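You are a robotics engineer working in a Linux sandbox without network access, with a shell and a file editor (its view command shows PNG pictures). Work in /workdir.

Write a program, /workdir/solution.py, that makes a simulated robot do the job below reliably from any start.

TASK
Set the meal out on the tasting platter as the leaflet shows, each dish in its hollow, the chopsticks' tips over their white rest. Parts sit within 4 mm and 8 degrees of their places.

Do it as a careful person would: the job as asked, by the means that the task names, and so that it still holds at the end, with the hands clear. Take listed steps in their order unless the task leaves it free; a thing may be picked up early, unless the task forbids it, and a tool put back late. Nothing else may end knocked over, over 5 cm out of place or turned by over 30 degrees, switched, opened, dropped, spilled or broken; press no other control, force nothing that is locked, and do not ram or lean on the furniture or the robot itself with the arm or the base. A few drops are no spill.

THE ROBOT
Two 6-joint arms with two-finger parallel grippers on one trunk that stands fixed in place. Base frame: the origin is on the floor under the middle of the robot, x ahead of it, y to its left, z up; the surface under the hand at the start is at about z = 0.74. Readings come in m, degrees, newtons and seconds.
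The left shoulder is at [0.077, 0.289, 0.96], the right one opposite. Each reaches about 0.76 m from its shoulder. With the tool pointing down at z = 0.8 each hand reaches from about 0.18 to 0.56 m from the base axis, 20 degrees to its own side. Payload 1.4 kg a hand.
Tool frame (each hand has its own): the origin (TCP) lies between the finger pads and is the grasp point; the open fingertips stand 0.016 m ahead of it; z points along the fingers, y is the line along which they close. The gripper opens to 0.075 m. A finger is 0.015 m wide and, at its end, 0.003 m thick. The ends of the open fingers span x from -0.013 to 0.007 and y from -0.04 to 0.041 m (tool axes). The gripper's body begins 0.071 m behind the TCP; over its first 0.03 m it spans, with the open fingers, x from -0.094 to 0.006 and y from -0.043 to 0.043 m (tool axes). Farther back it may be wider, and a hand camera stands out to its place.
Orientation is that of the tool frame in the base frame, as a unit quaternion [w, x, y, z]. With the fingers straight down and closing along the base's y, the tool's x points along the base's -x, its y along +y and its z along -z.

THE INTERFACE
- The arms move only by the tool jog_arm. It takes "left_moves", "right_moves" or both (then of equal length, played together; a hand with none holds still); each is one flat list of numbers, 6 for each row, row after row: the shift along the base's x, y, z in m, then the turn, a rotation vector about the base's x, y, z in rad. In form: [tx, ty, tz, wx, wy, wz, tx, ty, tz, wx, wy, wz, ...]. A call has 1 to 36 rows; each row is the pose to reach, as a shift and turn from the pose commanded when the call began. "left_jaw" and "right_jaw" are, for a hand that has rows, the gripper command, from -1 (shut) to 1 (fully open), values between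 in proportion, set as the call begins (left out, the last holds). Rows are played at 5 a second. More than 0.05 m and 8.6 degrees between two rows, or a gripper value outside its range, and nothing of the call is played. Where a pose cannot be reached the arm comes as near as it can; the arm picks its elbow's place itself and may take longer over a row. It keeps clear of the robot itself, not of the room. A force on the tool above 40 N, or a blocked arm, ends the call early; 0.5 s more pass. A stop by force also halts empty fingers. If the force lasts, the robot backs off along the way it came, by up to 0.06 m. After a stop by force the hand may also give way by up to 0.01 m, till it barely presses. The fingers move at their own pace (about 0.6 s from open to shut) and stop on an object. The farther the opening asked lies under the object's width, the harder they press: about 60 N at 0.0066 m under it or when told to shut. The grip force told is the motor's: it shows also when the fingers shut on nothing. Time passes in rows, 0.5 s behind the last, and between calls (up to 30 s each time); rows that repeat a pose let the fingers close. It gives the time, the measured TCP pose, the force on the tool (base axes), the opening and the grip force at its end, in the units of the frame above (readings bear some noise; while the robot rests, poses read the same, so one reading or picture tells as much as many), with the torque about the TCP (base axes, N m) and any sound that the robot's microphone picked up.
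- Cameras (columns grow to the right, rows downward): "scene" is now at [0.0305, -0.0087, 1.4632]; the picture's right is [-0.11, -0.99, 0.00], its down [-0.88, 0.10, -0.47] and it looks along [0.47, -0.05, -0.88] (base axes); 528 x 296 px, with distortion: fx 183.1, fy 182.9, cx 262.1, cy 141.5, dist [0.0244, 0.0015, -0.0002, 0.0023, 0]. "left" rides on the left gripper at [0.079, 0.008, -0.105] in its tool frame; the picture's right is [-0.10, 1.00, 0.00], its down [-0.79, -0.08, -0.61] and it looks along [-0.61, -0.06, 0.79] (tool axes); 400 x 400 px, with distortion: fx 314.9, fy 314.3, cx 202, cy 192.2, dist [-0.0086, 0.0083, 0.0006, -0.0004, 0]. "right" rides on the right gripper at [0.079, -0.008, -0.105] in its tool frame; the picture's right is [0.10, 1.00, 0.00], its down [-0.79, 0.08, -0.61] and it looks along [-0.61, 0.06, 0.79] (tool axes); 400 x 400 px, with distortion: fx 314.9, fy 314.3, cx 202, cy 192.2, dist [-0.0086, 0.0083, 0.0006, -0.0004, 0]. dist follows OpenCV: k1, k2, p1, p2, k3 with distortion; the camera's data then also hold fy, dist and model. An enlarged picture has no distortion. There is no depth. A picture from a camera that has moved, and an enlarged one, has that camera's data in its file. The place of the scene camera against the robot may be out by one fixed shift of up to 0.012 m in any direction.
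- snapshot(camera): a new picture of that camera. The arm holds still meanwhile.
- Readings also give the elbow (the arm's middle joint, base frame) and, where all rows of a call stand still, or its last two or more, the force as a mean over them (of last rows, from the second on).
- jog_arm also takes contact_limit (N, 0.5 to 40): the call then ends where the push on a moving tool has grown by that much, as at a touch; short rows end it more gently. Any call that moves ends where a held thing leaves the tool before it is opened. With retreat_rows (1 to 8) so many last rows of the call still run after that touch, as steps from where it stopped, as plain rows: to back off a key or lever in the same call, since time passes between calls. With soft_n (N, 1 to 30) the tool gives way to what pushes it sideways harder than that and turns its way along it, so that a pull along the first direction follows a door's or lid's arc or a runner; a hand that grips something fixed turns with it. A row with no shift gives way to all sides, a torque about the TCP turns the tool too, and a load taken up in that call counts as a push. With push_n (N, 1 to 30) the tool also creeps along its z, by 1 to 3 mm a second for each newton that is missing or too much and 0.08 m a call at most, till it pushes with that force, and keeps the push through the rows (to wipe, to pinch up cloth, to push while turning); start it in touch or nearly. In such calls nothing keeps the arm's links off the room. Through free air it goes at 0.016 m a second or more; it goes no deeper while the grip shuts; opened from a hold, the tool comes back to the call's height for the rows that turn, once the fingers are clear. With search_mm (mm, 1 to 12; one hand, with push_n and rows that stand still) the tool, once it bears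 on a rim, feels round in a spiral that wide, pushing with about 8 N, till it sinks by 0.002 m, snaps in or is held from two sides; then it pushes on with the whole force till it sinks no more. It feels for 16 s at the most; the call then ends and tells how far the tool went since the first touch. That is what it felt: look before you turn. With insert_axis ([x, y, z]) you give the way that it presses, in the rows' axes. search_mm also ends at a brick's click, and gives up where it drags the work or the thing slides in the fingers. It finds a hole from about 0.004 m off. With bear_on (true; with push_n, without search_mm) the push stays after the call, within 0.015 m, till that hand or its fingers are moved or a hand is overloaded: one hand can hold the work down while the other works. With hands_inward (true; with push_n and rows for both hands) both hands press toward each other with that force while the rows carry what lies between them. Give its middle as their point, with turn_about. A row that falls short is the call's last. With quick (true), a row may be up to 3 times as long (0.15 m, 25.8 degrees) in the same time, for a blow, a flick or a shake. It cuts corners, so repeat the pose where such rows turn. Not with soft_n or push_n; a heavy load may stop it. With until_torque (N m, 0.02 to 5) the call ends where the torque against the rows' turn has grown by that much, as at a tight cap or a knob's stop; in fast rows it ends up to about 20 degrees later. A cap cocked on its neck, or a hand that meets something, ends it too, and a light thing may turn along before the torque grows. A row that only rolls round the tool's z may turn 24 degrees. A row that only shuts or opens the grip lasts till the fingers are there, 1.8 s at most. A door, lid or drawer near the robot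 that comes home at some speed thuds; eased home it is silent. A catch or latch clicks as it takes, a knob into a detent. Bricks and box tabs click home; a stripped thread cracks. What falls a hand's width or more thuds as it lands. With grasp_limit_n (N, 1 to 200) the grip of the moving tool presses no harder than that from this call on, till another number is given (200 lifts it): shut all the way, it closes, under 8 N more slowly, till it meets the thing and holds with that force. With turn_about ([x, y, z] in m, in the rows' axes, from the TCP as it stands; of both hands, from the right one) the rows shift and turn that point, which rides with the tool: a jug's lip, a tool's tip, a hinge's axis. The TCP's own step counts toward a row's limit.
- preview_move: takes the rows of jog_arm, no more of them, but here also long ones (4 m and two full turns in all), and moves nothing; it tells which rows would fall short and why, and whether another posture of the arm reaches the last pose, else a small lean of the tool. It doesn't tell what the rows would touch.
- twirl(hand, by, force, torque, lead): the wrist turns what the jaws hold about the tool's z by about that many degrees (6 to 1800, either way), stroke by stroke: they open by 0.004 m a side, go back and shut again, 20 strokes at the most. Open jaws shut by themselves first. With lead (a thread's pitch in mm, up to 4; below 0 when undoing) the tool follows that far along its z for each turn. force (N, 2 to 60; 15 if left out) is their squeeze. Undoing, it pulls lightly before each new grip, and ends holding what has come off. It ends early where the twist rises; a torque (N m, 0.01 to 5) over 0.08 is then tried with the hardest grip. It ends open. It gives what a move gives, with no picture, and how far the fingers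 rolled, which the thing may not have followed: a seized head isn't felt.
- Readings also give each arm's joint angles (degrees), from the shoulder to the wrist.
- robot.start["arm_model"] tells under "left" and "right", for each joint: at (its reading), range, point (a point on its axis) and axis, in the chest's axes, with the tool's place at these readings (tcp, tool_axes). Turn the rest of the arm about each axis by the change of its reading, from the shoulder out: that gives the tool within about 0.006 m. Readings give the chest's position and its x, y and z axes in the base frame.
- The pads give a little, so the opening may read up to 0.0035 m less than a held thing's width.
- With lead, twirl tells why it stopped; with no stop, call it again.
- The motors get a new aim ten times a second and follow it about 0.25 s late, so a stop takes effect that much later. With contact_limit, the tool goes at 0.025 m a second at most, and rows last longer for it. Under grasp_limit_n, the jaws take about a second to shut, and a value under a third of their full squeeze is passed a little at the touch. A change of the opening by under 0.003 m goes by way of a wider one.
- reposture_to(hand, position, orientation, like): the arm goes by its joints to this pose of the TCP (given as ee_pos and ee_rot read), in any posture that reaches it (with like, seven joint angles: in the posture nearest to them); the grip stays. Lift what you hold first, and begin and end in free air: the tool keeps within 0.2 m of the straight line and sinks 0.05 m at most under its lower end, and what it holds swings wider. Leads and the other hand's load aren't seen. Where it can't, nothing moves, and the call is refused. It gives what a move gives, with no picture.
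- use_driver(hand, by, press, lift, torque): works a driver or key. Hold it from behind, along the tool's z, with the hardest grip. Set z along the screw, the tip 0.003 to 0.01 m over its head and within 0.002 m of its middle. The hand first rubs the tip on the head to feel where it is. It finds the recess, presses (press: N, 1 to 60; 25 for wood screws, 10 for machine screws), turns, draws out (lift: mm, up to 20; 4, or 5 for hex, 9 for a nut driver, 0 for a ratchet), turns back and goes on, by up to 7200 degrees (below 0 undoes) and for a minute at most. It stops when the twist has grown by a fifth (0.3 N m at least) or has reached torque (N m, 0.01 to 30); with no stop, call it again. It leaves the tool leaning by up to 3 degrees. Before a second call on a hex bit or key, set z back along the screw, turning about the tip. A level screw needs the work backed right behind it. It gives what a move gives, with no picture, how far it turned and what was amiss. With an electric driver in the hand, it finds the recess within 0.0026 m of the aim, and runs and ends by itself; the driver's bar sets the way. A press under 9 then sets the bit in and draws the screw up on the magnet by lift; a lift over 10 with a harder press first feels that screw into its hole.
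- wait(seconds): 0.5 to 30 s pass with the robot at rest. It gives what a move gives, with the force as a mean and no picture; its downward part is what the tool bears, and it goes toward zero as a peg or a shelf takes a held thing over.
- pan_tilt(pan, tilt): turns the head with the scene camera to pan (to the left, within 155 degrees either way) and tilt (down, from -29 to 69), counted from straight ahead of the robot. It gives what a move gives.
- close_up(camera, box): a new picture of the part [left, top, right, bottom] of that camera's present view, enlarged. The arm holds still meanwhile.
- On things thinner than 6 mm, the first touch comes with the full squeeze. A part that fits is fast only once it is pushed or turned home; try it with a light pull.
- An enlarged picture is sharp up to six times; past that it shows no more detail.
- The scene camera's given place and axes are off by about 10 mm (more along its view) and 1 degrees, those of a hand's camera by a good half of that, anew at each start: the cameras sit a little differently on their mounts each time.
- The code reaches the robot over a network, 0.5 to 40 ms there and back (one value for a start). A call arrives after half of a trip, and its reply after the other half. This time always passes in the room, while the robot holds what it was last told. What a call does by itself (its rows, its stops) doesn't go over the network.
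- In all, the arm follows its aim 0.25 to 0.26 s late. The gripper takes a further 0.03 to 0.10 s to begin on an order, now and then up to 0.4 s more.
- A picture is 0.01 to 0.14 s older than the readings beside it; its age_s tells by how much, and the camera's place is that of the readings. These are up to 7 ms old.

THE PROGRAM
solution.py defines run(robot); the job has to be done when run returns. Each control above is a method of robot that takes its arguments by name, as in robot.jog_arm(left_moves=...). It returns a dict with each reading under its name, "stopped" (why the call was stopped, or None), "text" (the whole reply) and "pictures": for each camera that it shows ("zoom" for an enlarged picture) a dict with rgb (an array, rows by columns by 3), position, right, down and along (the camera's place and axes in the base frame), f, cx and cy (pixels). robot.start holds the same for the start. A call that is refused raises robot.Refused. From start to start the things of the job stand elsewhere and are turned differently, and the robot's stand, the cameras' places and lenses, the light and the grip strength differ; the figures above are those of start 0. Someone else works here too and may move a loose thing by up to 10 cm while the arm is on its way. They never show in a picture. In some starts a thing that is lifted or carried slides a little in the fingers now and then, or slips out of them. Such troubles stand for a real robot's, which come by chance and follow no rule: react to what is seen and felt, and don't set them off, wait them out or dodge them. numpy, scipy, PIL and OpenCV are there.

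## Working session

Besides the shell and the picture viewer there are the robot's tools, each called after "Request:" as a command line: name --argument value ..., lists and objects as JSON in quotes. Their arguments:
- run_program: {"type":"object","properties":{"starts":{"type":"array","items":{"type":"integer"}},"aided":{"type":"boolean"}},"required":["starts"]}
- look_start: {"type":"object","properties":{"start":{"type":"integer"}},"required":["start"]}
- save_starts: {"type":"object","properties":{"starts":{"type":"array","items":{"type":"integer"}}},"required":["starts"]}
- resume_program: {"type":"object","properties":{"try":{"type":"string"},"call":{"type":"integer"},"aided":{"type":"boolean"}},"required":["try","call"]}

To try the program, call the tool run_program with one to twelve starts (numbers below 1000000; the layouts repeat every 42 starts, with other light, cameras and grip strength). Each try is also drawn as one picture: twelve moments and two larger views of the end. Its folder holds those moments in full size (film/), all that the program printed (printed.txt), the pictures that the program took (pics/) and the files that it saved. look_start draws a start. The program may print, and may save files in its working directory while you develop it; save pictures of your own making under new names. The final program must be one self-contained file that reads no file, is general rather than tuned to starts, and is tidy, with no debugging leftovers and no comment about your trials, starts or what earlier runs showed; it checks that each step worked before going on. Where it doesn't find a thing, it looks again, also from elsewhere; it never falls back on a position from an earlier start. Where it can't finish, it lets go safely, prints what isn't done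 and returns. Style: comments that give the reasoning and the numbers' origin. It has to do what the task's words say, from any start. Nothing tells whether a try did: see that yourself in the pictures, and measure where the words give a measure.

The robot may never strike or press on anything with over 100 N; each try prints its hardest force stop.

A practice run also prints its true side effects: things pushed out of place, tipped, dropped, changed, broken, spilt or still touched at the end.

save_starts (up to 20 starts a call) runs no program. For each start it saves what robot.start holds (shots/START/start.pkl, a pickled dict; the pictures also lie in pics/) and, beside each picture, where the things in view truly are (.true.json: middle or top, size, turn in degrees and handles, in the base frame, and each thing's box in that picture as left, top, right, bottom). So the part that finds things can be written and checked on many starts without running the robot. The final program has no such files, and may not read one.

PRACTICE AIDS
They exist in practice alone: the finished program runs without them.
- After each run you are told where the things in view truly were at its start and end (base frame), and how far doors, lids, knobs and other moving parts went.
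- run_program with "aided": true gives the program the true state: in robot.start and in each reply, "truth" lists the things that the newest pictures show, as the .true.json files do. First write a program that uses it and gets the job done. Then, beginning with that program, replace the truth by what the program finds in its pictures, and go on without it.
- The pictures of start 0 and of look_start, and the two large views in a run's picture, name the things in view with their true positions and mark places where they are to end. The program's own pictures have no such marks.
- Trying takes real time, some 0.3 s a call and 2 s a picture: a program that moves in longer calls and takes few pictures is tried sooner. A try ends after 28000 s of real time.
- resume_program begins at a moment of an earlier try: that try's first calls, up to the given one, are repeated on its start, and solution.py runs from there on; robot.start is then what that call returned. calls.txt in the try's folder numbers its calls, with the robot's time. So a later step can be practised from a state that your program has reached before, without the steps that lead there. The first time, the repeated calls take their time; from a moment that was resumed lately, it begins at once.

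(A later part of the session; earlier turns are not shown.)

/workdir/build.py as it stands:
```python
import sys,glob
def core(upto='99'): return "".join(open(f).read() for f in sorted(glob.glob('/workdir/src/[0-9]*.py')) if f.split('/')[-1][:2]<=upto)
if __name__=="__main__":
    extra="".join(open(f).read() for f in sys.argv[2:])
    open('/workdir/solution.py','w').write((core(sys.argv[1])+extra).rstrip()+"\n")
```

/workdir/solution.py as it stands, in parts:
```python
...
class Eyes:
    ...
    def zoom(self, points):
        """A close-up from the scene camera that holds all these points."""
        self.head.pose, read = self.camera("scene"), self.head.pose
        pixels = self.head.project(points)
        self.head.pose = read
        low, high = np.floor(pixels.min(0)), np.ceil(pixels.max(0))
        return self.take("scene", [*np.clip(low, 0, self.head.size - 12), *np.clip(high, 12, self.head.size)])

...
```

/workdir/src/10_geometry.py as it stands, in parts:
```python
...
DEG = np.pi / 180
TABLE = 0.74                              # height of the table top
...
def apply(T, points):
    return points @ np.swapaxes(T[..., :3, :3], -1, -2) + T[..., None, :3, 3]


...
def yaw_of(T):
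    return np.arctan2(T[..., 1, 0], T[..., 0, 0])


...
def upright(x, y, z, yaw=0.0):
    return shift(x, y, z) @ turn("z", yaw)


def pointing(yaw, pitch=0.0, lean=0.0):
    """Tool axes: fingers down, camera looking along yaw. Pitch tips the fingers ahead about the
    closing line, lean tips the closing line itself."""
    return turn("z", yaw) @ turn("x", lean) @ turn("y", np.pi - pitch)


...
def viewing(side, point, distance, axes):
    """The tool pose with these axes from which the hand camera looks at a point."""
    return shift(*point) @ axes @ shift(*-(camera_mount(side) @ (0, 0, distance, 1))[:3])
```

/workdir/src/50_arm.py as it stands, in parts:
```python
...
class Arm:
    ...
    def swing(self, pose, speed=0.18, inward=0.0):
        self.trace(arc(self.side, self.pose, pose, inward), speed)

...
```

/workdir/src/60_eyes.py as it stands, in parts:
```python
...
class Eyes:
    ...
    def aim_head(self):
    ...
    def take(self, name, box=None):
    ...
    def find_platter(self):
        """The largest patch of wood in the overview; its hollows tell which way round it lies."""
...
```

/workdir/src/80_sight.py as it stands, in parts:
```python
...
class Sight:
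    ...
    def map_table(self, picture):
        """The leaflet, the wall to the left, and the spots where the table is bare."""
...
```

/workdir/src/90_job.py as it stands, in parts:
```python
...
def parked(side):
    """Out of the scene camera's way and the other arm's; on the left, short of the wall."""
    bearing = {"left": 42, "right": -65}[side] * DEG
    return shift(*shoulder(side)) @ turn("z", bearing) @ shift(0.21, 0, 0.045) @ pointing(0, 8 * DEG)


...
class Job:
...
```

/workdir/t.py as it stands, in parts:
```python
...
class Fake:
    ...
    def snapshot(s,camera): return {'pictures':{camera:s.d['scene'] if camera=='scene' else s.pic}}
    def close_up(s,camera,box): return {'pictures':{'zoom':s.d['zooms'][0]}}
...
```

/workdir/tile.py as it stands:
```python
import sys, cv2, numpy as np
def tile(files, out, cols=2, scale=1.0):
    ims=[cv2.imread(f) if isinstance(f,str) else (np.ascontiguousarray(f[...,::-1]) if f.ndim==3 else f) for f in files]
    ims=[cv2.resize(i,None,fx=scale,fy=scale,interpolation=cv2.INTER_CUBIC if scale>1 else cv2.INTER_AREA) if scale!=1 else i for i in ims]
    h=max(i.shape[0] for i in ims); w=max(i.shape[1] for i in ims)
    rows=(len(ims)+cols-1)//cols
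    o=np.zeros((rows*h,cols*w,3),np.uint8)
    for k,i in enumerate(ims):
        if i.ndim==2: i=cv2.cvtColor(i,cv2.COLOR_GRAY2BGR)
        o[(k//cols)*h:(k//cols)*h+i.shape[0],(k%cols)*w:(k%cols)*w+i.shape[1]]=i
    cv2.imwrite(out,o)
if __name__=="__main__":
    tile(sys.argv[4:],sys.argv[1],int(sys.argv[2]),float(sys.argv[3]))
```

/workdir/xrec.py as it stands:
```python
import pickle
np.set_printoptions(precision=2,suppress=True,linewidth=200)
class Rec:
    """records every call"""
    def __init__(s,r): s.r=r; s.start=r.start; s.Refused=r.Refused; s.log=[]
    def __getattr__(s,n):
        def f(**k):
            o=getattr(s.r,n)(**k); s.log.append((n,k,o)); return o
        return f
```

```bash
cd /workdir; python3 - <<'E'
import glob,cv2
for f in sorted(glob.glob('runs/003_start0/pics/*zoom.png')): print(f,cv2.imread(f).shape)
E
python3 tile.py my/a.png 3 0.6 runs/003_start0/pics/00[1-9]_zoom.png; cat runs/003_start0/solution.py | head -40
```

```text
runs/003_start0/pics/001_zoom.png (296, 528, 3)
runs/003_start0/pics/002_zoom.png (296, 528, 3)
runs/003_start0/pics/003_zoom.png (296, 528, 3)
runs/003_start0/pics/004_zoom.png (296, 528, 3)
runs/003_start0/pics/005_zoom.png (296, 528, 3)
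runs/003_start0/pics/006_zoom.png (296, 528, 3)
runs/003_start0/pics/007_zoom.png (296, 528, 3)
runs/003_start0/pics/008_zoom.png (296, 528, 3)
runs/003_start0/pics/009_zoom.png (296, 528, 3)
import numpy as np
def run(robot):
    r = robot.close_up(camera="scene", box=[222, 15, 332, 100])
    print(r["text"]); print({k:(v.shape if k=='rgb' else v) for k,v in r["pictures"]["zoom"].items()})
    r = robot.close_up(camera="scene", box=[226, 30, 280, 66])
    r = robot.close_up(camera="scene", box=[272, 30, 328, 66])
    r = robot.close_up(camera="scene", box=[226, 58, 280, 94])
    r = robot.close_up(camera="scene", box=[272, 58, 328, 94])
    r = robot.close_up(camera="scene", box=[222, 92, 322, 156])
    print(r["text"]); print({k:(v.shape if k=='rgb' else v) for k,v in r["pictures"]["zoom"].items()})
    r = robot.close_up(camera="scene", box=[222, 140, 322, 180])
    r = robot.close_up(camera="scene", box=[310, 75, 390, 160])
    r = robot.close_up(camera="scene", box=[155, 95, 235, 175])
    print(robot.start.get("truth"))
```

View /workdir/my/a.png

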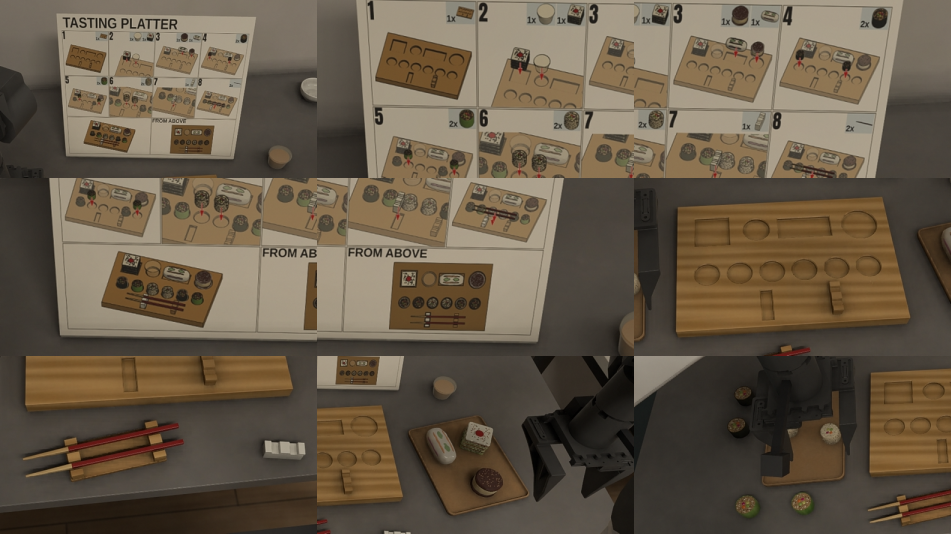

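```bash
cd /workdir; cat > x4.py <<'E'
def run(robot):
    robot=Rec(robot); job=Job(robot)
    for side,arm in job.arms.items(): arm.swing(parked(side))
    job.eyes.aim_head()
    T=robot.log[-1][2]['truth']; L=[t for t in T if t['name']=='leaflet'][0]; l,t,r,b=L['box']; w,h=r-l,b-t
    robot.close_up(camera='scene',box=[l,t,r,b])
    robot.close_up(camera='scene',box=[l,int(t+0.55*h),int(l+0.55*w),b])
    robot.close_up(camera='scene',box=[int(l+0.45*w),int(t+0.55*h),r,b])
    # hand camera
    arm=job.arms['right']; c=np.array(L['centre']); P=upright(c[0],c[1],TABLE,(L['yaw']%180-90)*DEG)
    for side,y in (('right',-0.10),('left',0.10)):
        arm=job.arms[side]
        p=(P@[-0.06,y,0.05,1])[:3]
        arm.swing(viewing(side,p,0.27,pointing(yaw_of(P),12*DEG)))
        robot.snapshot(camera=side)
        robot.close_up(camera=side,box=[100,100,300,300])
        arm.swing(parked(side))
    print(L)
E
python3 build.py 90 xrec.py x4.py
```

```text
(no output)
```

Request:
run_program --starts '[0,2,9,17]' --aided true

```text
start 0: the program crashed; ended at 8 s after 4 calls; force stops 0; side effects: none; picture: runs/015_start0/film.png
truly, at the start (base frame, m): tasting platter middle [0.504, -0.111, 0.76], turned -92.0 degrees; nori sushi piece middle [0.606, 0.345, 0.752], turned -150.0 degrees; cucumber sushi piece middle [0.338, 0.206, 0.752], turned -47.0 degrees; sesame sushi piece middle [0.487, 0.157, 0.756], turned 106.0 degrees; nori sushi piece middle [0.524, 0.349, 0.752], turned -137.0 degrees; cucumber sushi piece middle [0.342, 0.309, 0.752], turned 32.0 degrees; lasagne square middle [0.505, -0.495, 0.762], turned -120.0 degrees; peanut sauce pot middle [0.665, -0.467, 0.756], turned 123.0 degrees; mint summer roll middle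 [0.493, -0.408, 0.762], turned 9.0 degrees; small cookie sandwich middle [0.389, -0.479, 0.761], turned 122.0 degrees; chopstick rest middle [0.289, -0.26, 0.751], turned 171.0 degrees; red chopstick middle [0.298, -0.024, 0.761], turned -83.0 degrees; red chopstick middle [0.322, -0.02, 0.761], turned -83.0 degrees; chopstick holder middle [0.312, -0.037, 0.751], turned -83.0 degrees; takeaway tray middle [0.453, -0.46, 0.745], turned -81.0 degrees; sushi tray middle [0.5, 0.21, 0.745], turned -90.0 degrees
truly, at the end (base frame, m): tasting platter middle [0.504, -0.111, 0.76], turned -92.0 degrees; nori sushi piece middle [0.606, 0.345, 0.752], turned -150.0 degrees; cucumber sushi piece middle [0.338, 0.206, 0.752], turned -47.0 degrees; sesame sushi piece middle [0.511, 0.247, 0.756], turned -150.0 degrees; sesame sushi piece middle [0.487, 0.157, 0.756], turned 106.0 degrees; nori sushi piece middle [0.524, 0.349, 0.752], turned -137.0 degrees; cucumber sushi piece middle [0.342, 0.309, 0.752], turned 32.0 degrees; lasagne square middle [0.505, -0.495, 0.762], turned -120.0 degrees; peanut sauce pot middle [0.665, -0.467, 0.756], turned 123.0 degrees; mint summer roll middle [0.493, -0.408, 0.762], turned 9.0 degrees; small cookie sandwich middle [0.389, -0.479, 0.761], turned 122.0 degrees; chopstick rest middle [0.289, -0.26, 0.751], turned 171.0 degrees; red chopstick middle [0.298, -0.024, 0.761], turned -83.0 degrees; red chopstick middle [0.322, -0.02, 0.761], turned -83.0 degrees; takeaway tray middle [0.453, -0.46, 0.745], turned -81.0 degrees
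Traceback (most recent call last):
  File "solution.py", line 1364, in run
    T=robot.log[-1][2]['truth']; L=[t for t in T if t['name']=='leaflet'][0]; l,t,r,b=L['box']; w,h=r-l,b-t
                                   ~~~~~~~~~~~~~~~~~~~~~~~~~~~~~~~~~~~~~~^^^
IndexError: list index out of range

start 2: the program crashed; ended at 7 s after 4 calls; force stops 0; side effects: none; picture: runs/015_start2/film.png
truly, at the start (base frame, m): tasting platter middle [0.555, -0.003, 0.76], turned -90.0 degrees; nori sushi piece middle [0.578, 0.252, 0.752], turned 102.0 degrees; cucumber sushi piece middle [0.351, 0.428, 0.752], turned -158.0 degrees; sesame sushi piece middle [0.482, 0.239, 0.756], turned -83.0 degrees; sesame sushi piece middle [0.417, 0.243, 0.756], turned -93.0 degrees; nori sushi piece middle [0.703, 0.325, 0.752], turned -53.0 degrees; cucumber sushi piece middle [0.375, 0.344, 0.756], turned 96.0 degrees; lasagne square middle [0.478, -0.357, 0.762], turned -89.0 degrees; peanut sauce pot middle [0.568, -0.467, 0.756], turned 26.0 degrees; mint summer roll middle [0.507, -0.248, 0.762], turned 159.0 degrees; small cookie sandwich middle [0.387, -0.373, 0.757], turned 25.0 degrees; chopstick rest middle [0.346, -0.179, 0.751], turned 115.0 degrees; red chopstick middle [0.316, 0.055, 0.761], turned -85.0 degrees; red chopstick middle [0.339, 0.057, 0.761], turned -85.0 degrees; sushi tray middle [0.417, 0.288, 0.745], turned -95.0 degrees; takeaway tray middle [0.535, -0.312, 0.745], turned -92.0 degrees
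truly, at the end (base frame, m): tasting platter middle [0.555, -0.003, 0.76], turned -90.0 degrees; nori sushi piece middle [0.578, 0.252, 0.752], turned 102.0 degrees; cucumber sushi piece middle [0.351, 0.428, 0.752], turned -158.0 degrees; sesame sushi piece middle [0.482, 0.239, 0.756], turned -83.0 degrees; sesame sushi piece middle [0.417, 0.243, 0.756], turned -93.0 degrees; nori sushi piece middle [0.703, 0.325, 0.752], turned -53.0 degrees; cucumber sushi piece middle [0.375, 0.344, 0.756], turned 96.0 degrees; lasagne square middle [0.478, -0.357, 0.762], turned -89.0 degrees; peanut sauce pot middle [0.568, -0.467, 0.756], turned 26.0 degrees; mint summer roll middle [0.507, -0.248, 0.762], turned 159.0 degrees; small cookie sandwich middle [0.387, -0.373, 0.757], turned 25.0 degrees; chopstick rest middle [0.346, -0.179, 0.751], turned 115.0 degrees; red chopstick middle [0.316, 0.055, 0.761], turned -85.0 degrees; red chopstick middle [0.339, 0.057, 0.761], turned -85.0 degrees; sushi tray middle [0.417, 0.288, 0.745], turned -95.0 degrees
Traceback (most recent call last):
  File "solution.py", line 1364, in run
    T=robot.log[-1][2]['truth']; L=[t for t in T if t['name']=='leaflet'][0]; l,t,r,b=L['box']; w,h=r-l,b-t
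                                   ~~~~~~~~~~~~~~~~~~~~~~~~~~~~~~~~~~~~~~^^^
IndexError: list index out of range

start 9: the program crashed; ended at 8 s after 4 calls; force stops 0; side effects: none; picture: runs/015_start9/film.png
truly, at the start (base frame, m): tasting platter middle [0.519, -0.077, 0.76], turned 90.0 degrees; nori sushi piece middle [0.411, 0.185, 0.756], turned 156.0 degrees; cucumber sushi piece middle [0.65, 0.195, 0.752], turned -86.0 degrees; sesame sushi piece middle [0.342, 0.201, 0.752], turned 151.0 degrees; sesame sushi piece middle [0.542, 0.398, 0.752], turned 35.0 degrees; nori sushi piece middle [0.444, 0.291, 0.756], turned 120.0 degrees; cucumber sushi piece middle [0.66, 0.258, 0.752], turned 160.0 degrees; lasagne square middle [0.565, -0.351, 0.762], turned 81.0 degrees; peanut sauce pot middle [0.325, -0.368, 0.756], turned 91.0 degrees; mint summer roll middle [0.68, -0.328, 0.758], turned 120.0 degrees; chopstick rest middle [0.305, -0.205, 0.751], turned -35.0 degrees; red chopstick middle [0.296, -0.045, 0.761], turned -84.0 degrees; red chopstick middle [0.319, -0.042, 0.761], turned -84.0 degrees; chopstick holder middle [0.309, -0.058, 0.751], turned -84.0 degrees; sushi tray middle [0.476, 0.243, 0.745], turned -89.0 degrees; takeaway tray middle [0.5, -0.375, 0.745], turned -90.0 degrees
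truly, at the end (base frame, m): tasting platter middle [0.519, -0.077, 0.76], turned 90.0 degrees; nori sushi piece middle [0.411, 0.185, 0.756], turned 156.0 degrees; cucumber sushi piece middle [0.65, 0.195, 0.752], turned -86.0 degrees; sesame sushi piece middle [0.342, 0.201, 0.752], turned 151.0 degrees; sesame sushi piece middle [0.542, 0.398, 0.752], turned 35.0 degrees; nori sushi piece middle [0.444, 0.291, 0.756], turned 120.0 degrees; cucumber sushi piece middle [0.66, 0.258, 0.752], turned 160.0 degrees; lasagne square middle [0.565, -0.351, 0.762], turned 81.0 degrees; peanut sauce pot middle [0.325, -0.368, 0.756], turned 91.0 degrees; mint summer roll middle [0.68, -0.328, 0.758], turned 120.0 degrees; small cookie sandwich middle [0.643, -0.551, 0.757], turned -121.0 degrees; chopstick rest middle [0.305, -0.205, 0.751], turned -35.0 degrees; red chopstick middle [0.296, -0.045, 0.761], turned -84.0 degrees; red chopstick middle [0.319, -0.042, 0.761], turned -84.0 degrees; sushi tray middle [0.476, 0.243, 0.745], turned -89.0 degrees
Traceback (most recent call last):
  File "solution.py", line 1364, in run
    T=robot.log[-1][2]['truth']; L=[t for t in T if t['name']=='leaflet'][0]; l,t,r,b=L['box']; w,h=r-l,b-t
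                                   ~~~~~~~~~~~~~~~~~~~~~~~~~~~~~~~~~~~~~~^^^
IndexError: list index out of range

start 17: the program crashed; ended at 8 s after 4 calls; force stops 0; side effects: none; picture: runs/015_start17/film.png
truly, at the start (base frame, m): tasting platter middle [0.5, -0.052, 0.76], turned -89.0 degrees; nori sushi piece middle [0.613, 0.344, 0.752], turned 58.0 degrees; cucumber sushi piece middle [0.289, 0.115, 0.752], turned 175.0 degrees; sesame sushi piece middle [0.288, 0.267, 0.752], turned -93.0 degrees; sesame sushi piece middle [0.589, 0.181, 0.752], turned 133.0 degrees; nori sushi piece middle [0.359, 0.384, 0.752], turned -122.0 degrees; cucumber sushi piece middle [0.46, 0.212, 0.756], turned -170.0 degrees; lasagne square middle [0.495, -0.421, 0.762], turned -6.0 degrees; peanut sauce pot middle [0.29, -0.53, 0.756], turned -49.0 degrees; mint summer roll middle [0.718, -0.317, 0.758], turned 56.0 degrees; small cookie sandwich middle [0.289, -0.341, 0.757], turned -101.0 degrees; chopstick rest middle [0.262, -0.187, 0.751], turned -4.0 degrees; red chopstick middle [0.284, -0.029, 0.761], turned -81.0 degrees; red chopstick middle [0.307, -0.025, 0.761], turned -81.0 degrees; chopstick holder middle [0.298, -0.042, 0.751], turned -81.0 degrees; sushi tray middle [0.45, 0.26, 0.745], turned -90.0 degrees
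truly, at the end (base frame, m): tasting platter middle [0.5, -0.052, 0.76], turned -89.0 degrees; nori sushi piece middle [0.613, 0.344, 0.752], turned 58.0 degrees; cucumber sushi piece middle [0.289, 0.115, 0.752], turned 175.0 degrees; sesame sushi piece middle [0.288, 0.267, 0.752], turned -93.0 degrees; sesame sushi piece middle [0.589, 0.181, 0.752], turned 133.0 degrees; nori sushi piece middle [0.359, 0.384, 0.752], turned -122.0 degrees; cucumber sushi piece middle [0.46, 0.212, 0.756], turned -170.0 degrees; lasagne square middle [0.495, -0.421, 0.762], turned -6.0 degrees; peanut sauce pot middle [0.29, -0.53, 0.756], turned -49.0 degrees; mint summer roll middle [0.718, -0.317, 0.758], turned 56.0 degrees; small cookie sandwich middle [0.289, -0.341, 0.757], turned -101.0 degrees; chopstick rest middle [0.262, -0.187, 0.751], turned -4.0 degrees; red chopstick middle [0.284, -0.029, 0.761], turned -81.0 degrees; red chopstick middle [0.307, -0.025, 0.761], turned -81.0 degrees; sushi tray middle [0.45, 0.26, 0.745], turned -90.0 degrees; takeaway tray middle [0.45, -0.375, 0.745], turned -90.0 degrees
Traceback (most recent call last):
  File "solution.py", line 1364, in run
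    T=robot.log[-1][2]['truth']; L=[t for t in T if t['name']=='leaflet'][0]; l,t,r,b=L['box']; w,h=r-l,b-t
                                   ~~~~~~~~~~~~~~~~~~~~~~~~~~~~~~~~~~~~~~^^^
IndexError: list index out of range
```

```bash
cd /workdir; cat > x4.py <<'E'
def run(robot):
    robot=Rec(robot); job=Job(robot)
    for side,arm in job.arms.items(): arm.swing(parked(side))
    job.eyes.aim_head(); job.eyes.find_platter()
    P,_=job.sight.map_table(job.eyes.take('scene'))
    for ys in ((0.22,-0.22),(0.2,0),(0,-0.2)):
        job.eyes.zoom(apply(P,np.array([(x,y,z) for x,z in ((0,0),(0.06,0.1) if ys[0]!=0.22 else (0.16,0.26)) for y in ys])))
    for side,y in (('right',-0.10),('left',0.10)):
        arm=job.arms[side]
        p=(P@[0.03,y,0.045,1])[:3]
        arm.swing(viewing(side,p,0.3,pointing(yaw_of(P),10*DEG)))
        robot.snapshot(camera=side)
        robot.close_up(camera=side,box=[110,110,290,290])
        arm.swing(parked(side))
E
python3 build.py 90 xrec.py x4.py
```

```text
(no output)
```

Request:
run_program --starts '[0,9,17]' --aided true

```text
start 0: the program ran to its end; ended at 28 s after 18 calls; force stops 0; side effects: none; picture: runs/016_start0/film.png
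truly, at the start (base frame, m): tasting platter middle [0.504, -0.111, 0.76], turned -92.0 degrees; nori sushi piece middle [0.606, 0.345, 0.752], turned -150.0 degrees; cucumber sushi piece middle [0.338, 0.206, 0.752], turned -47.0 degrees; sesame sushi piece middle [0.487, 0.157, 0.756], turned 106.0 degrees; nori sushi piece middle [0.524, 0.349, 0.752], turned -137.0 degrees; cucumber sushi piece middle [0.342, 0.309, 0.752], turned 32.0 degrees; lasagne square middle [0.505, -0.495, 0.762], turned -120.0 degrees; peanut sauce pot middle [0.665, -0.467, 0.756], turned 123.0 degrees; mint summer roll middle [0.493, -0.408, 0.762], turned 9.0 degrees; small cookie sandwich middle [0.389, -0.479, 0.761], turned 122.0 degrees; chopstick rest middle [0.289, -0.26, 0.751], turned 171.0 degrees; red chopstick middle [0.298, -0.024, 0.761], turned -83.0 degrees; red chopstick middle [0.322, -0.02, 0.761], turned -83.0 degrees; chopstick holder middle [0.312, -0.037, 0.751], turned -83.0 degrees; takeaway tray middle [0.453, -0.46, 0.745], turned -81.0 degrees; sushi tray middle [0.5, 0.21, 0.745], turned -90.0 degrees
truly, at the end (base frame, m): tasting platter middle [0.504, -0.111, 0.76], turned -92.0 degrees; nori sushi piece middle [0.606, 0.345, 0.752], turned -150.0 degrees; cucumber sushi piece middle [0.338, 0.206, 0.752], turned -47.0 degrees; sesame sushi piece middle [0.511, 0.247, 0.756], turned -150.0 degrees; sesame sushi piece middle [0.487, 0.157, 0.756], turned 106.0 degrees; nori sushi piece middle [0.524, 0.349, 0.752], turned -137.0 degrees; cucumber sushi piece middle [0.342, 0.309, 0.752], turned 32.0 degrees; lasagne square middle [0.505, -0.495, 0.762], turned -120.0 degrees; peanut sauce pot middle [0.665, -0.467, 0.756], turned 123.0 degrees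; mint summer roll middle [0.493, -0.408, 0.762], turned 9.0 degrees; small cookie sandwich middle [0.389, -0.479, 0.761], turned 122.0 degrees; chopstick rest middle [0.289, -0.26, 0.751], turned 171.0 degrees; red chopstick middle [0.298, -0.024, 0.761], turned -83.0 degrees; red chopstick middle [0.322, -0.02, 0.761], turned -83.0 degrees; takeaway tray middle [0.453, -0.46, 0.745], turned -81.0 degrees

start 9: the program ran to its end; ended at 28 s after 18 calls; force stops 0; side effects: none; picture: runs/016_start9/film.png
truly, at the start (base frame, m): tasting platter middle [0.519, -0.077, 0.76], turned 90.0 degrees; nori sushi piece middle [0.411, 0.185, 0.756], turned 156.0 degrees; cucumber sushi piece middle [0.65, 0.195, 0.752], turned -86.0 degrees; sesame sushi piece middle [0.342, 0.201, 0.752], turned 151.0 degrees; sesame sushi piece middle [0.542, 0.398, 0.752], turned 35.0 degrees; nori sushi piece middle [0.444, 0.291, 0.756], turned 120.0 degrees; cucumber sushi piece middle [0.66, 0.258, 0.752], turned 160.0 degrees; lasagne square middle [0.565, -0.351, 0.762], turned 81.0 degrees; peanut sauce pot middle [0.325, -0.368, 0.756], turned 91.0 degrees; mint summer roll middle [0.68, -0.328, 0.758], turned 120.0 degrees; chopstick rest middle [0.305, -0.205, 0.751], turned -35.0 degrees; red chopstick middle [0.296, -0.045, 0.761], turned -84.0 degrees; red chopstick middle [0.319, -0.042, 0.761], turned -84.0 degrees; chopstick holder middle [0.309, -0.058, 0.751], turned -84.0 degrees; sushi tray middle [0.476, 0.243, 0.745], turned -89.0 degrees; takeaway tray middle [0.5, -0.375, 0.745], turned -90.0 degrees
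truly, at the end (base frame, m): tasting platter middle [0.519, -0.077, 0.76], turned 90.0 degrees; nori sushi piece middle [0.411, 0.185, 0.756], turned 156.0 degrees; cucumber sushi piece middle [0.65, 0.195, 0.752], turned -86.0 degrees; sesame sushi piece middle [0.342, 0.201, 0.752], turned 151.0 degrees; sesame sushi piece middle [0.542, 0.398, 0.752], turned 35.0 degrees; nori sushi piece middle [0.444, 0.291, 0.756], turned 120.0 degrees; cucumber sushi piece middle [0.66, 0.258, 0.752], turned 160.0 degrees; lasagne square middle [0.565, -0.351, 0.762], turned 81.0 degrees; peanut sauce pot middle [0.325, -0.368, 0.756], turned 91.0 degrees; mint summer roll middle [0.68, -0.328, 0.758], turned 120.0 degrees; small cookie sandwich middle [0.643, -0.551, 0.757], turned -121.0 degrees; chopstick rest middle [0.305, -0.205, 0.751], turned -35.0 degrees; red chopstick middle [0.296, -0.045, 0.761], turned -84.0 degrees; red chopstick middle [0.319, -0.042, 0.761], turned -84.0 degrees; sushi tray middle [0.476, 0.243, 0.745], turned -89.0 degrees

start 17: the program ran to its end; ended at 28 s after 18 calls; force stops 0; side effects: none; picture: runs/016_start17/film.png
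truly, at the start (base frame, m): tasting platter middle [0.5, -0.052, 0.76], turned -89.0 degrees; nori sushi piece middle [0.613, 0.344, 0.752], turned 58.0 degrees; cucumber sushi piece middle [0.289, 0.115, 0.752], turned 175.0 degrees; sesame sushi piece middle [0.288, 0.267, 0.752], turned -93.0 degrees; sesame sushi piece middle [0.589, 0.181, 0.752], turned 133.0 degrees; nori sushi piece middle [0.359, 0.384, 0.752], turned -122.0 degrees; cucumber sushi piece middle [0.46, 0.212, 0.756], turned -170.0 degrees; lasagne square middle [0.495, -0.421, 0.762], turned -6.0 degrees; peanut sauce pot middle [0.29, -0.53, 0.756], turned -49.0 degrees; mint summer roll middle [0.718, -0.317, 0.758], turned 56.0 degrees; small cookie sandwich middle [0.289, -0.341, 0.757], turned -101.0 degrees; chopstick rest middle [0.262, -0.187, 0.751], turned -4.0 degrees; red chopstick middle [0.284, -0.029, 0.761], turned -81.0 degrees; red chopstick middle [0.307, -0.025, 0.761], turned -81.0 degrees; chopstick holder middle [0.298, -0.042, 0.751], turned -81.0 degrees; sushi tray middle [0.45, 0.26, 0.745], turned -90.0 degrees
truly, at the end (base frame, m): tasting platter middle [0.5, -0.052, 0.76], turned -89.0 degrees; nori sushi piece middle [0.613, 0.344, 0.752], turned 58.0 degrees; cucumber sushi piece middle [0.289, 0.115, 0.752], turned 175.0 degrees; sesame sushi piece middle [0.288, 0.267, 0.752], turned -93.0 degrees; sesame sushi piece middle [0.589, 0.181, 0.752], turned 133.0 degrees; nori sushi piece middle [0.359, 0.384, 0.752], turned -122.0 degrees; cucumber sushi piece middle [0.46, 0.212, 0.756], turned -170.0 degrees; lasagne square middle [0.495, -0.421, 0.762], turned -6.0 degrees; peanut sauce pot middle [0.29, -0.53, 0.756], turned -49.0 degrees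; mint summer roll middle [0.718, -0.317, 0.758], turned 56.0 degrees; small cookie sandwich middle [0.289, -0.341, 0.757], turned -101.0 degrees; chopstick rest middle [0.262, -0.187, 0.751], turned -4.0 degrees; red chopstick middle [0.284, -0.029, 0.761], turned -81.0 degrees; red chopstick middle [0.307, -0.025, 0.761], turned -81.0 degrees; sushi tray middle [0.45, 0.26, 0.745], turned -90.0 degrees; takeaway tray middle [0.45, -0.375, 0.745], turned -90.0 degrees
```

```bash
cd /workdir; ls runs/016_start0/pics/*.png; python3 - <<'E'
import glob,cv2,numpy as np
from tile import tile
ims=[]
for s in (0,9,17):
    f=sorted(glob.glob(f'runs/016_start{s}/pics/*.png'))
    z=[x for x in f if 'zoom' in x]
    for x in (z[-1],z[-2]):
        im=cv2.imread(x); im=np.uint8(np.clip(im*(200/np.percentile(im,90)),0,255)); ims.append(cv2.resize(im,(600,600),interpolation=cv2.INTER_CUBIC)[...,::-1])
tile([ims[i] for i in (0,2,4,1,3,5)],'my/a.png',3)
E
```

```text
runs/016_start0/pics/000_left.png
runs/016_start0/pics/000_right.png
runs/016_start0/pics/000_scene.png
runs/016_start0/pics/005_scene.png
runs/016_start0/pics/006_scene.png
runs/016_start0/pics/007_zoom.png
runs/016_start0/pics/008_scene.png
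runs/016_start0/pics/009_zoom.png
runs/016_start0/pics/010_zoom.png
runs/016_start0/pics/011_zoom.png
runs/016_start0/pics/013_right.png
runs/016_start0/pics/014_zoom.png
runs/016_start0/pics/019_left.png
runs/016_start0/pics/020_zoom.png
```

View /workdir/my/a.png

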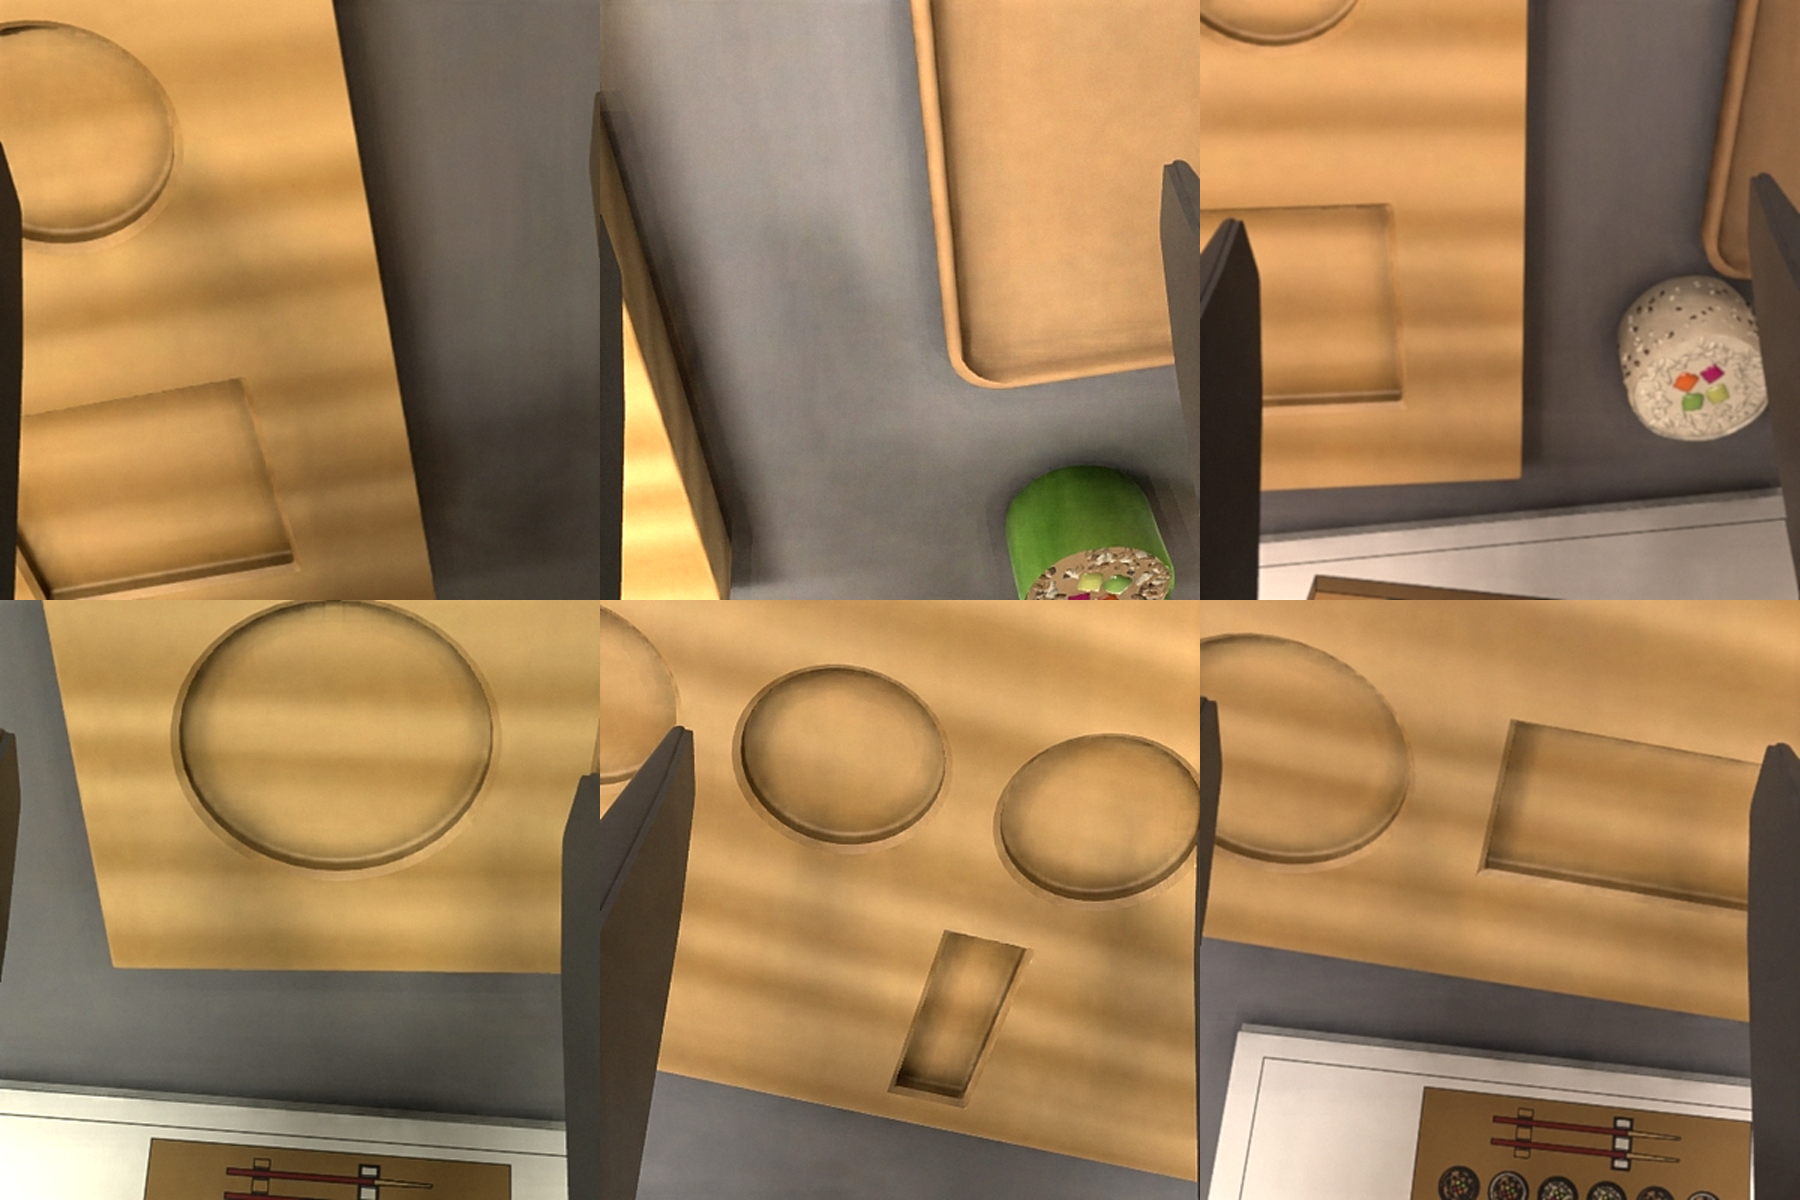

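```bash
cd /workdir; python3 - <<'E'
import glob,cv2,numpy as np
from tile import tile
ims=[]
for s in (0,9,17):
    for n in ('010','011'):
        im=cv2.imread(f'runs/016_start{s}/pics/{n}_zoom.png'); im=np.uint8(np.clip(im*(220/np.percentile(im,90)),0,255)); ims.append(cv2.resize(im,None,fx=1.8,fy=1.8,interpolation=cv2.INTER_CUBIC)[...,::-1])
tile(ims,'my/a.png',2)
E
```

```text
(no output)
```

View /workdir/my/a.png

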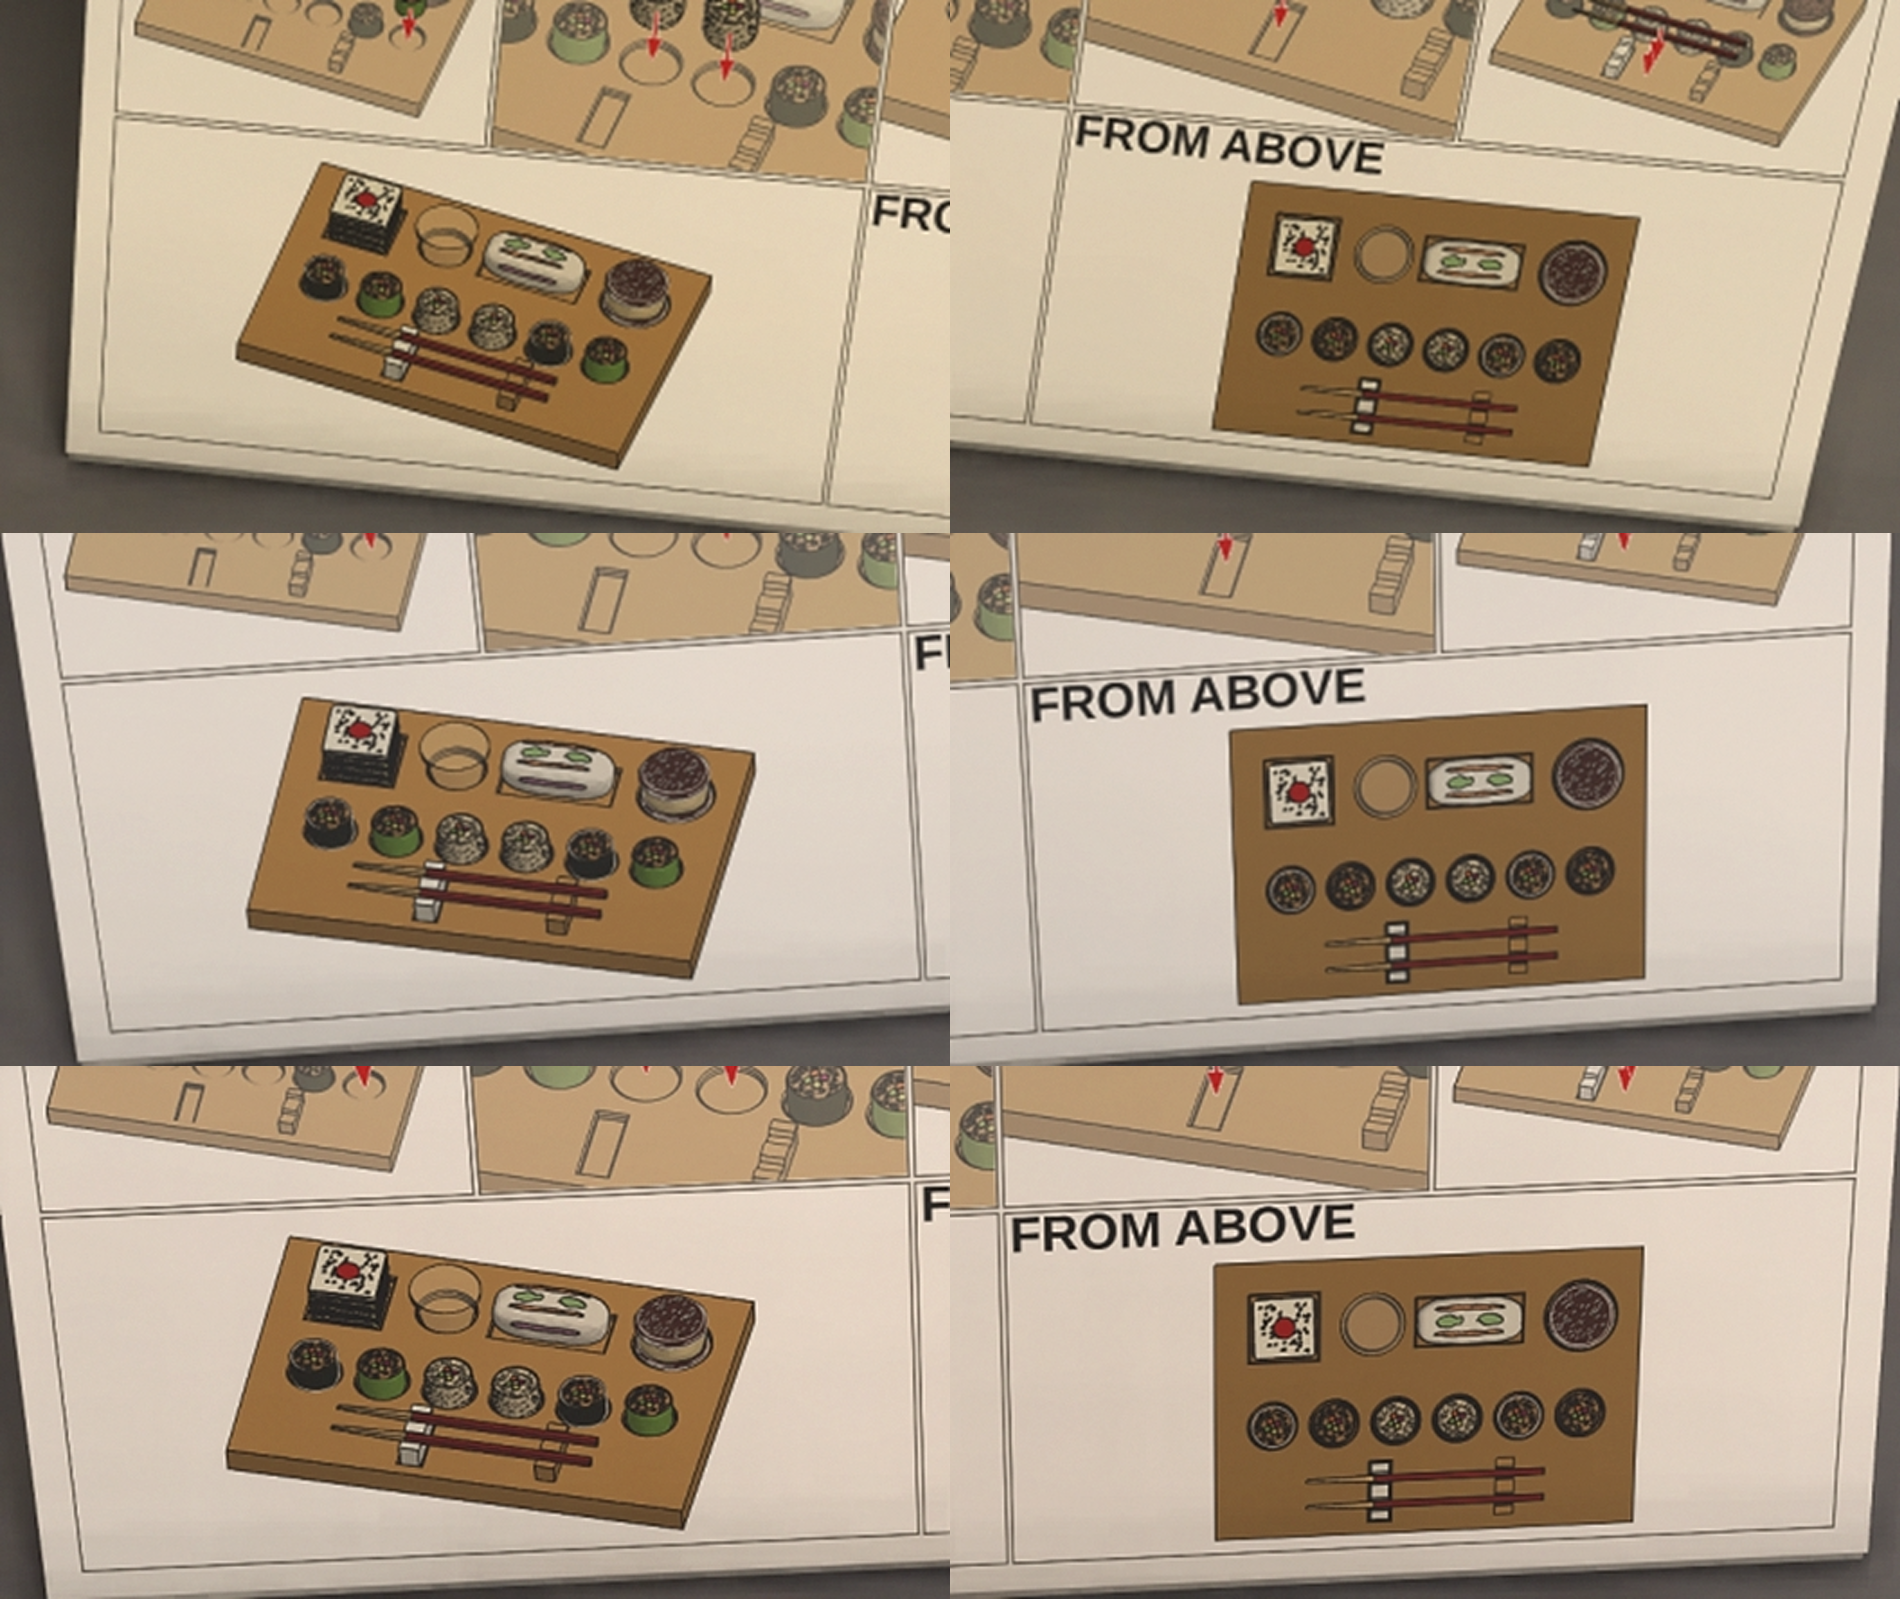

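```bash
cd /workdir; cat runs/014_start5/log.txt | cut -c1-700; ls runs/014_start5/pics; grep -n -E "TROUBLE|at grasp|^---" runs/013_start5/log.txt | sed -n 1,30p | cut -c1-100
```

```text
right -0.23 0 0 ['stopped', 'text', 'right hand would fall short', 'truth', 'pictures'] right hand would fall short: row 15, 16, 17 (row 15: the arm would meet the robot's body; short by 0.004 m and 0.0 degrees; no clear posture reaches the last pose from here; it does with the tool turned by [-11.0, 11.0, 0.0] degrees about the base axes) 

right -0.23 20 0 ['stopped', 'text', 'right hand would fall short', 'truth', 'pictures'] right hand would fall short: row 15, 16, 17 (row 15: the arm would meet the robot's body; short by 0.005 m and 0.0 degrees; no clear posture reaches the last pose from here) 

left 0.04 -96 0 ['stopped', 'text', 'left hand would fall short', 'truth', 'pictures'] left hand would fall short: row 11, 12, 13, 14, 15, 16, 17 (row 11: the arm would meet the robot's body; short by 0.006 m and 0.0 degrees; no clear posture reaches the last pose from here) 

left 0.04 -96 -30 ['stopped', 'text', 'left hand would fall short', 'truth', 'pictures'] left hand would fall short: row 1, 11, 12, 13, 14, 15, 16, 17 (row 1: joint 4 at its end (1 is at the shoulder); short by 0.049 m and 16.0 degrees; no clear posture reaches the last pose from here) 

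left 0.12 -79 0 ['stopped', 'text', 'left hand would fall short', 'truth', 'pictures'] left hand would fall short: row 12, 13, 14, 15, 16, 17 (row 12: the arm would meet the robot's body; short by 0.008 m and 0.0 degrees; no clear posture reaches the last pose from here) 

000_left.json
000_left.png
000_right.json
000_right.png
000_scene.json
000_scene.png
010_scene.json
010_scene.png
5:--- sauce pot 2.232 right
6:at grasp [-0.12 -0.65 -0.77]
13:--- lasagne 3.253 right
14:at grasp [-0.99  0.13  0.16]
26:--- lasagne 0.695 left
27:at grasp [-0.17  0.73 -1.72]
32:--- cookie 0.742 right
33:at grasp [-4.55 -1.48 19.51]
34:at grasp [-6.01 -2.62 18.55]
35:at grasp [-7.27 -3.14 18.42]
36:TROUBLE the fingers do not get down beside the cookie
39:--- cookie 0.742 right
40:at grasp [-20.57  -8.7   21.07]
41:at grasp [-23.56  -9.41  21.07]
42:at grasp [-23.58  -8.51  20.69]
43:TROUBLE the fingers do not get down beside the cookie
46:--- cookie 0.749 right
47:at grasp [-29.81 -13.41  21.13]
48:at grasp [-31.44 -14.15  21.34]
49:at grasp [-33.39 -14.76  21.74]
50:TROUBLE the fingers do not get down beside the cookie
53:--- cookie 0.761 right
54:at grasp [-33.51 -14.72  22.71]
55:at grasp [-47.93 -22.66  29.09]
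```

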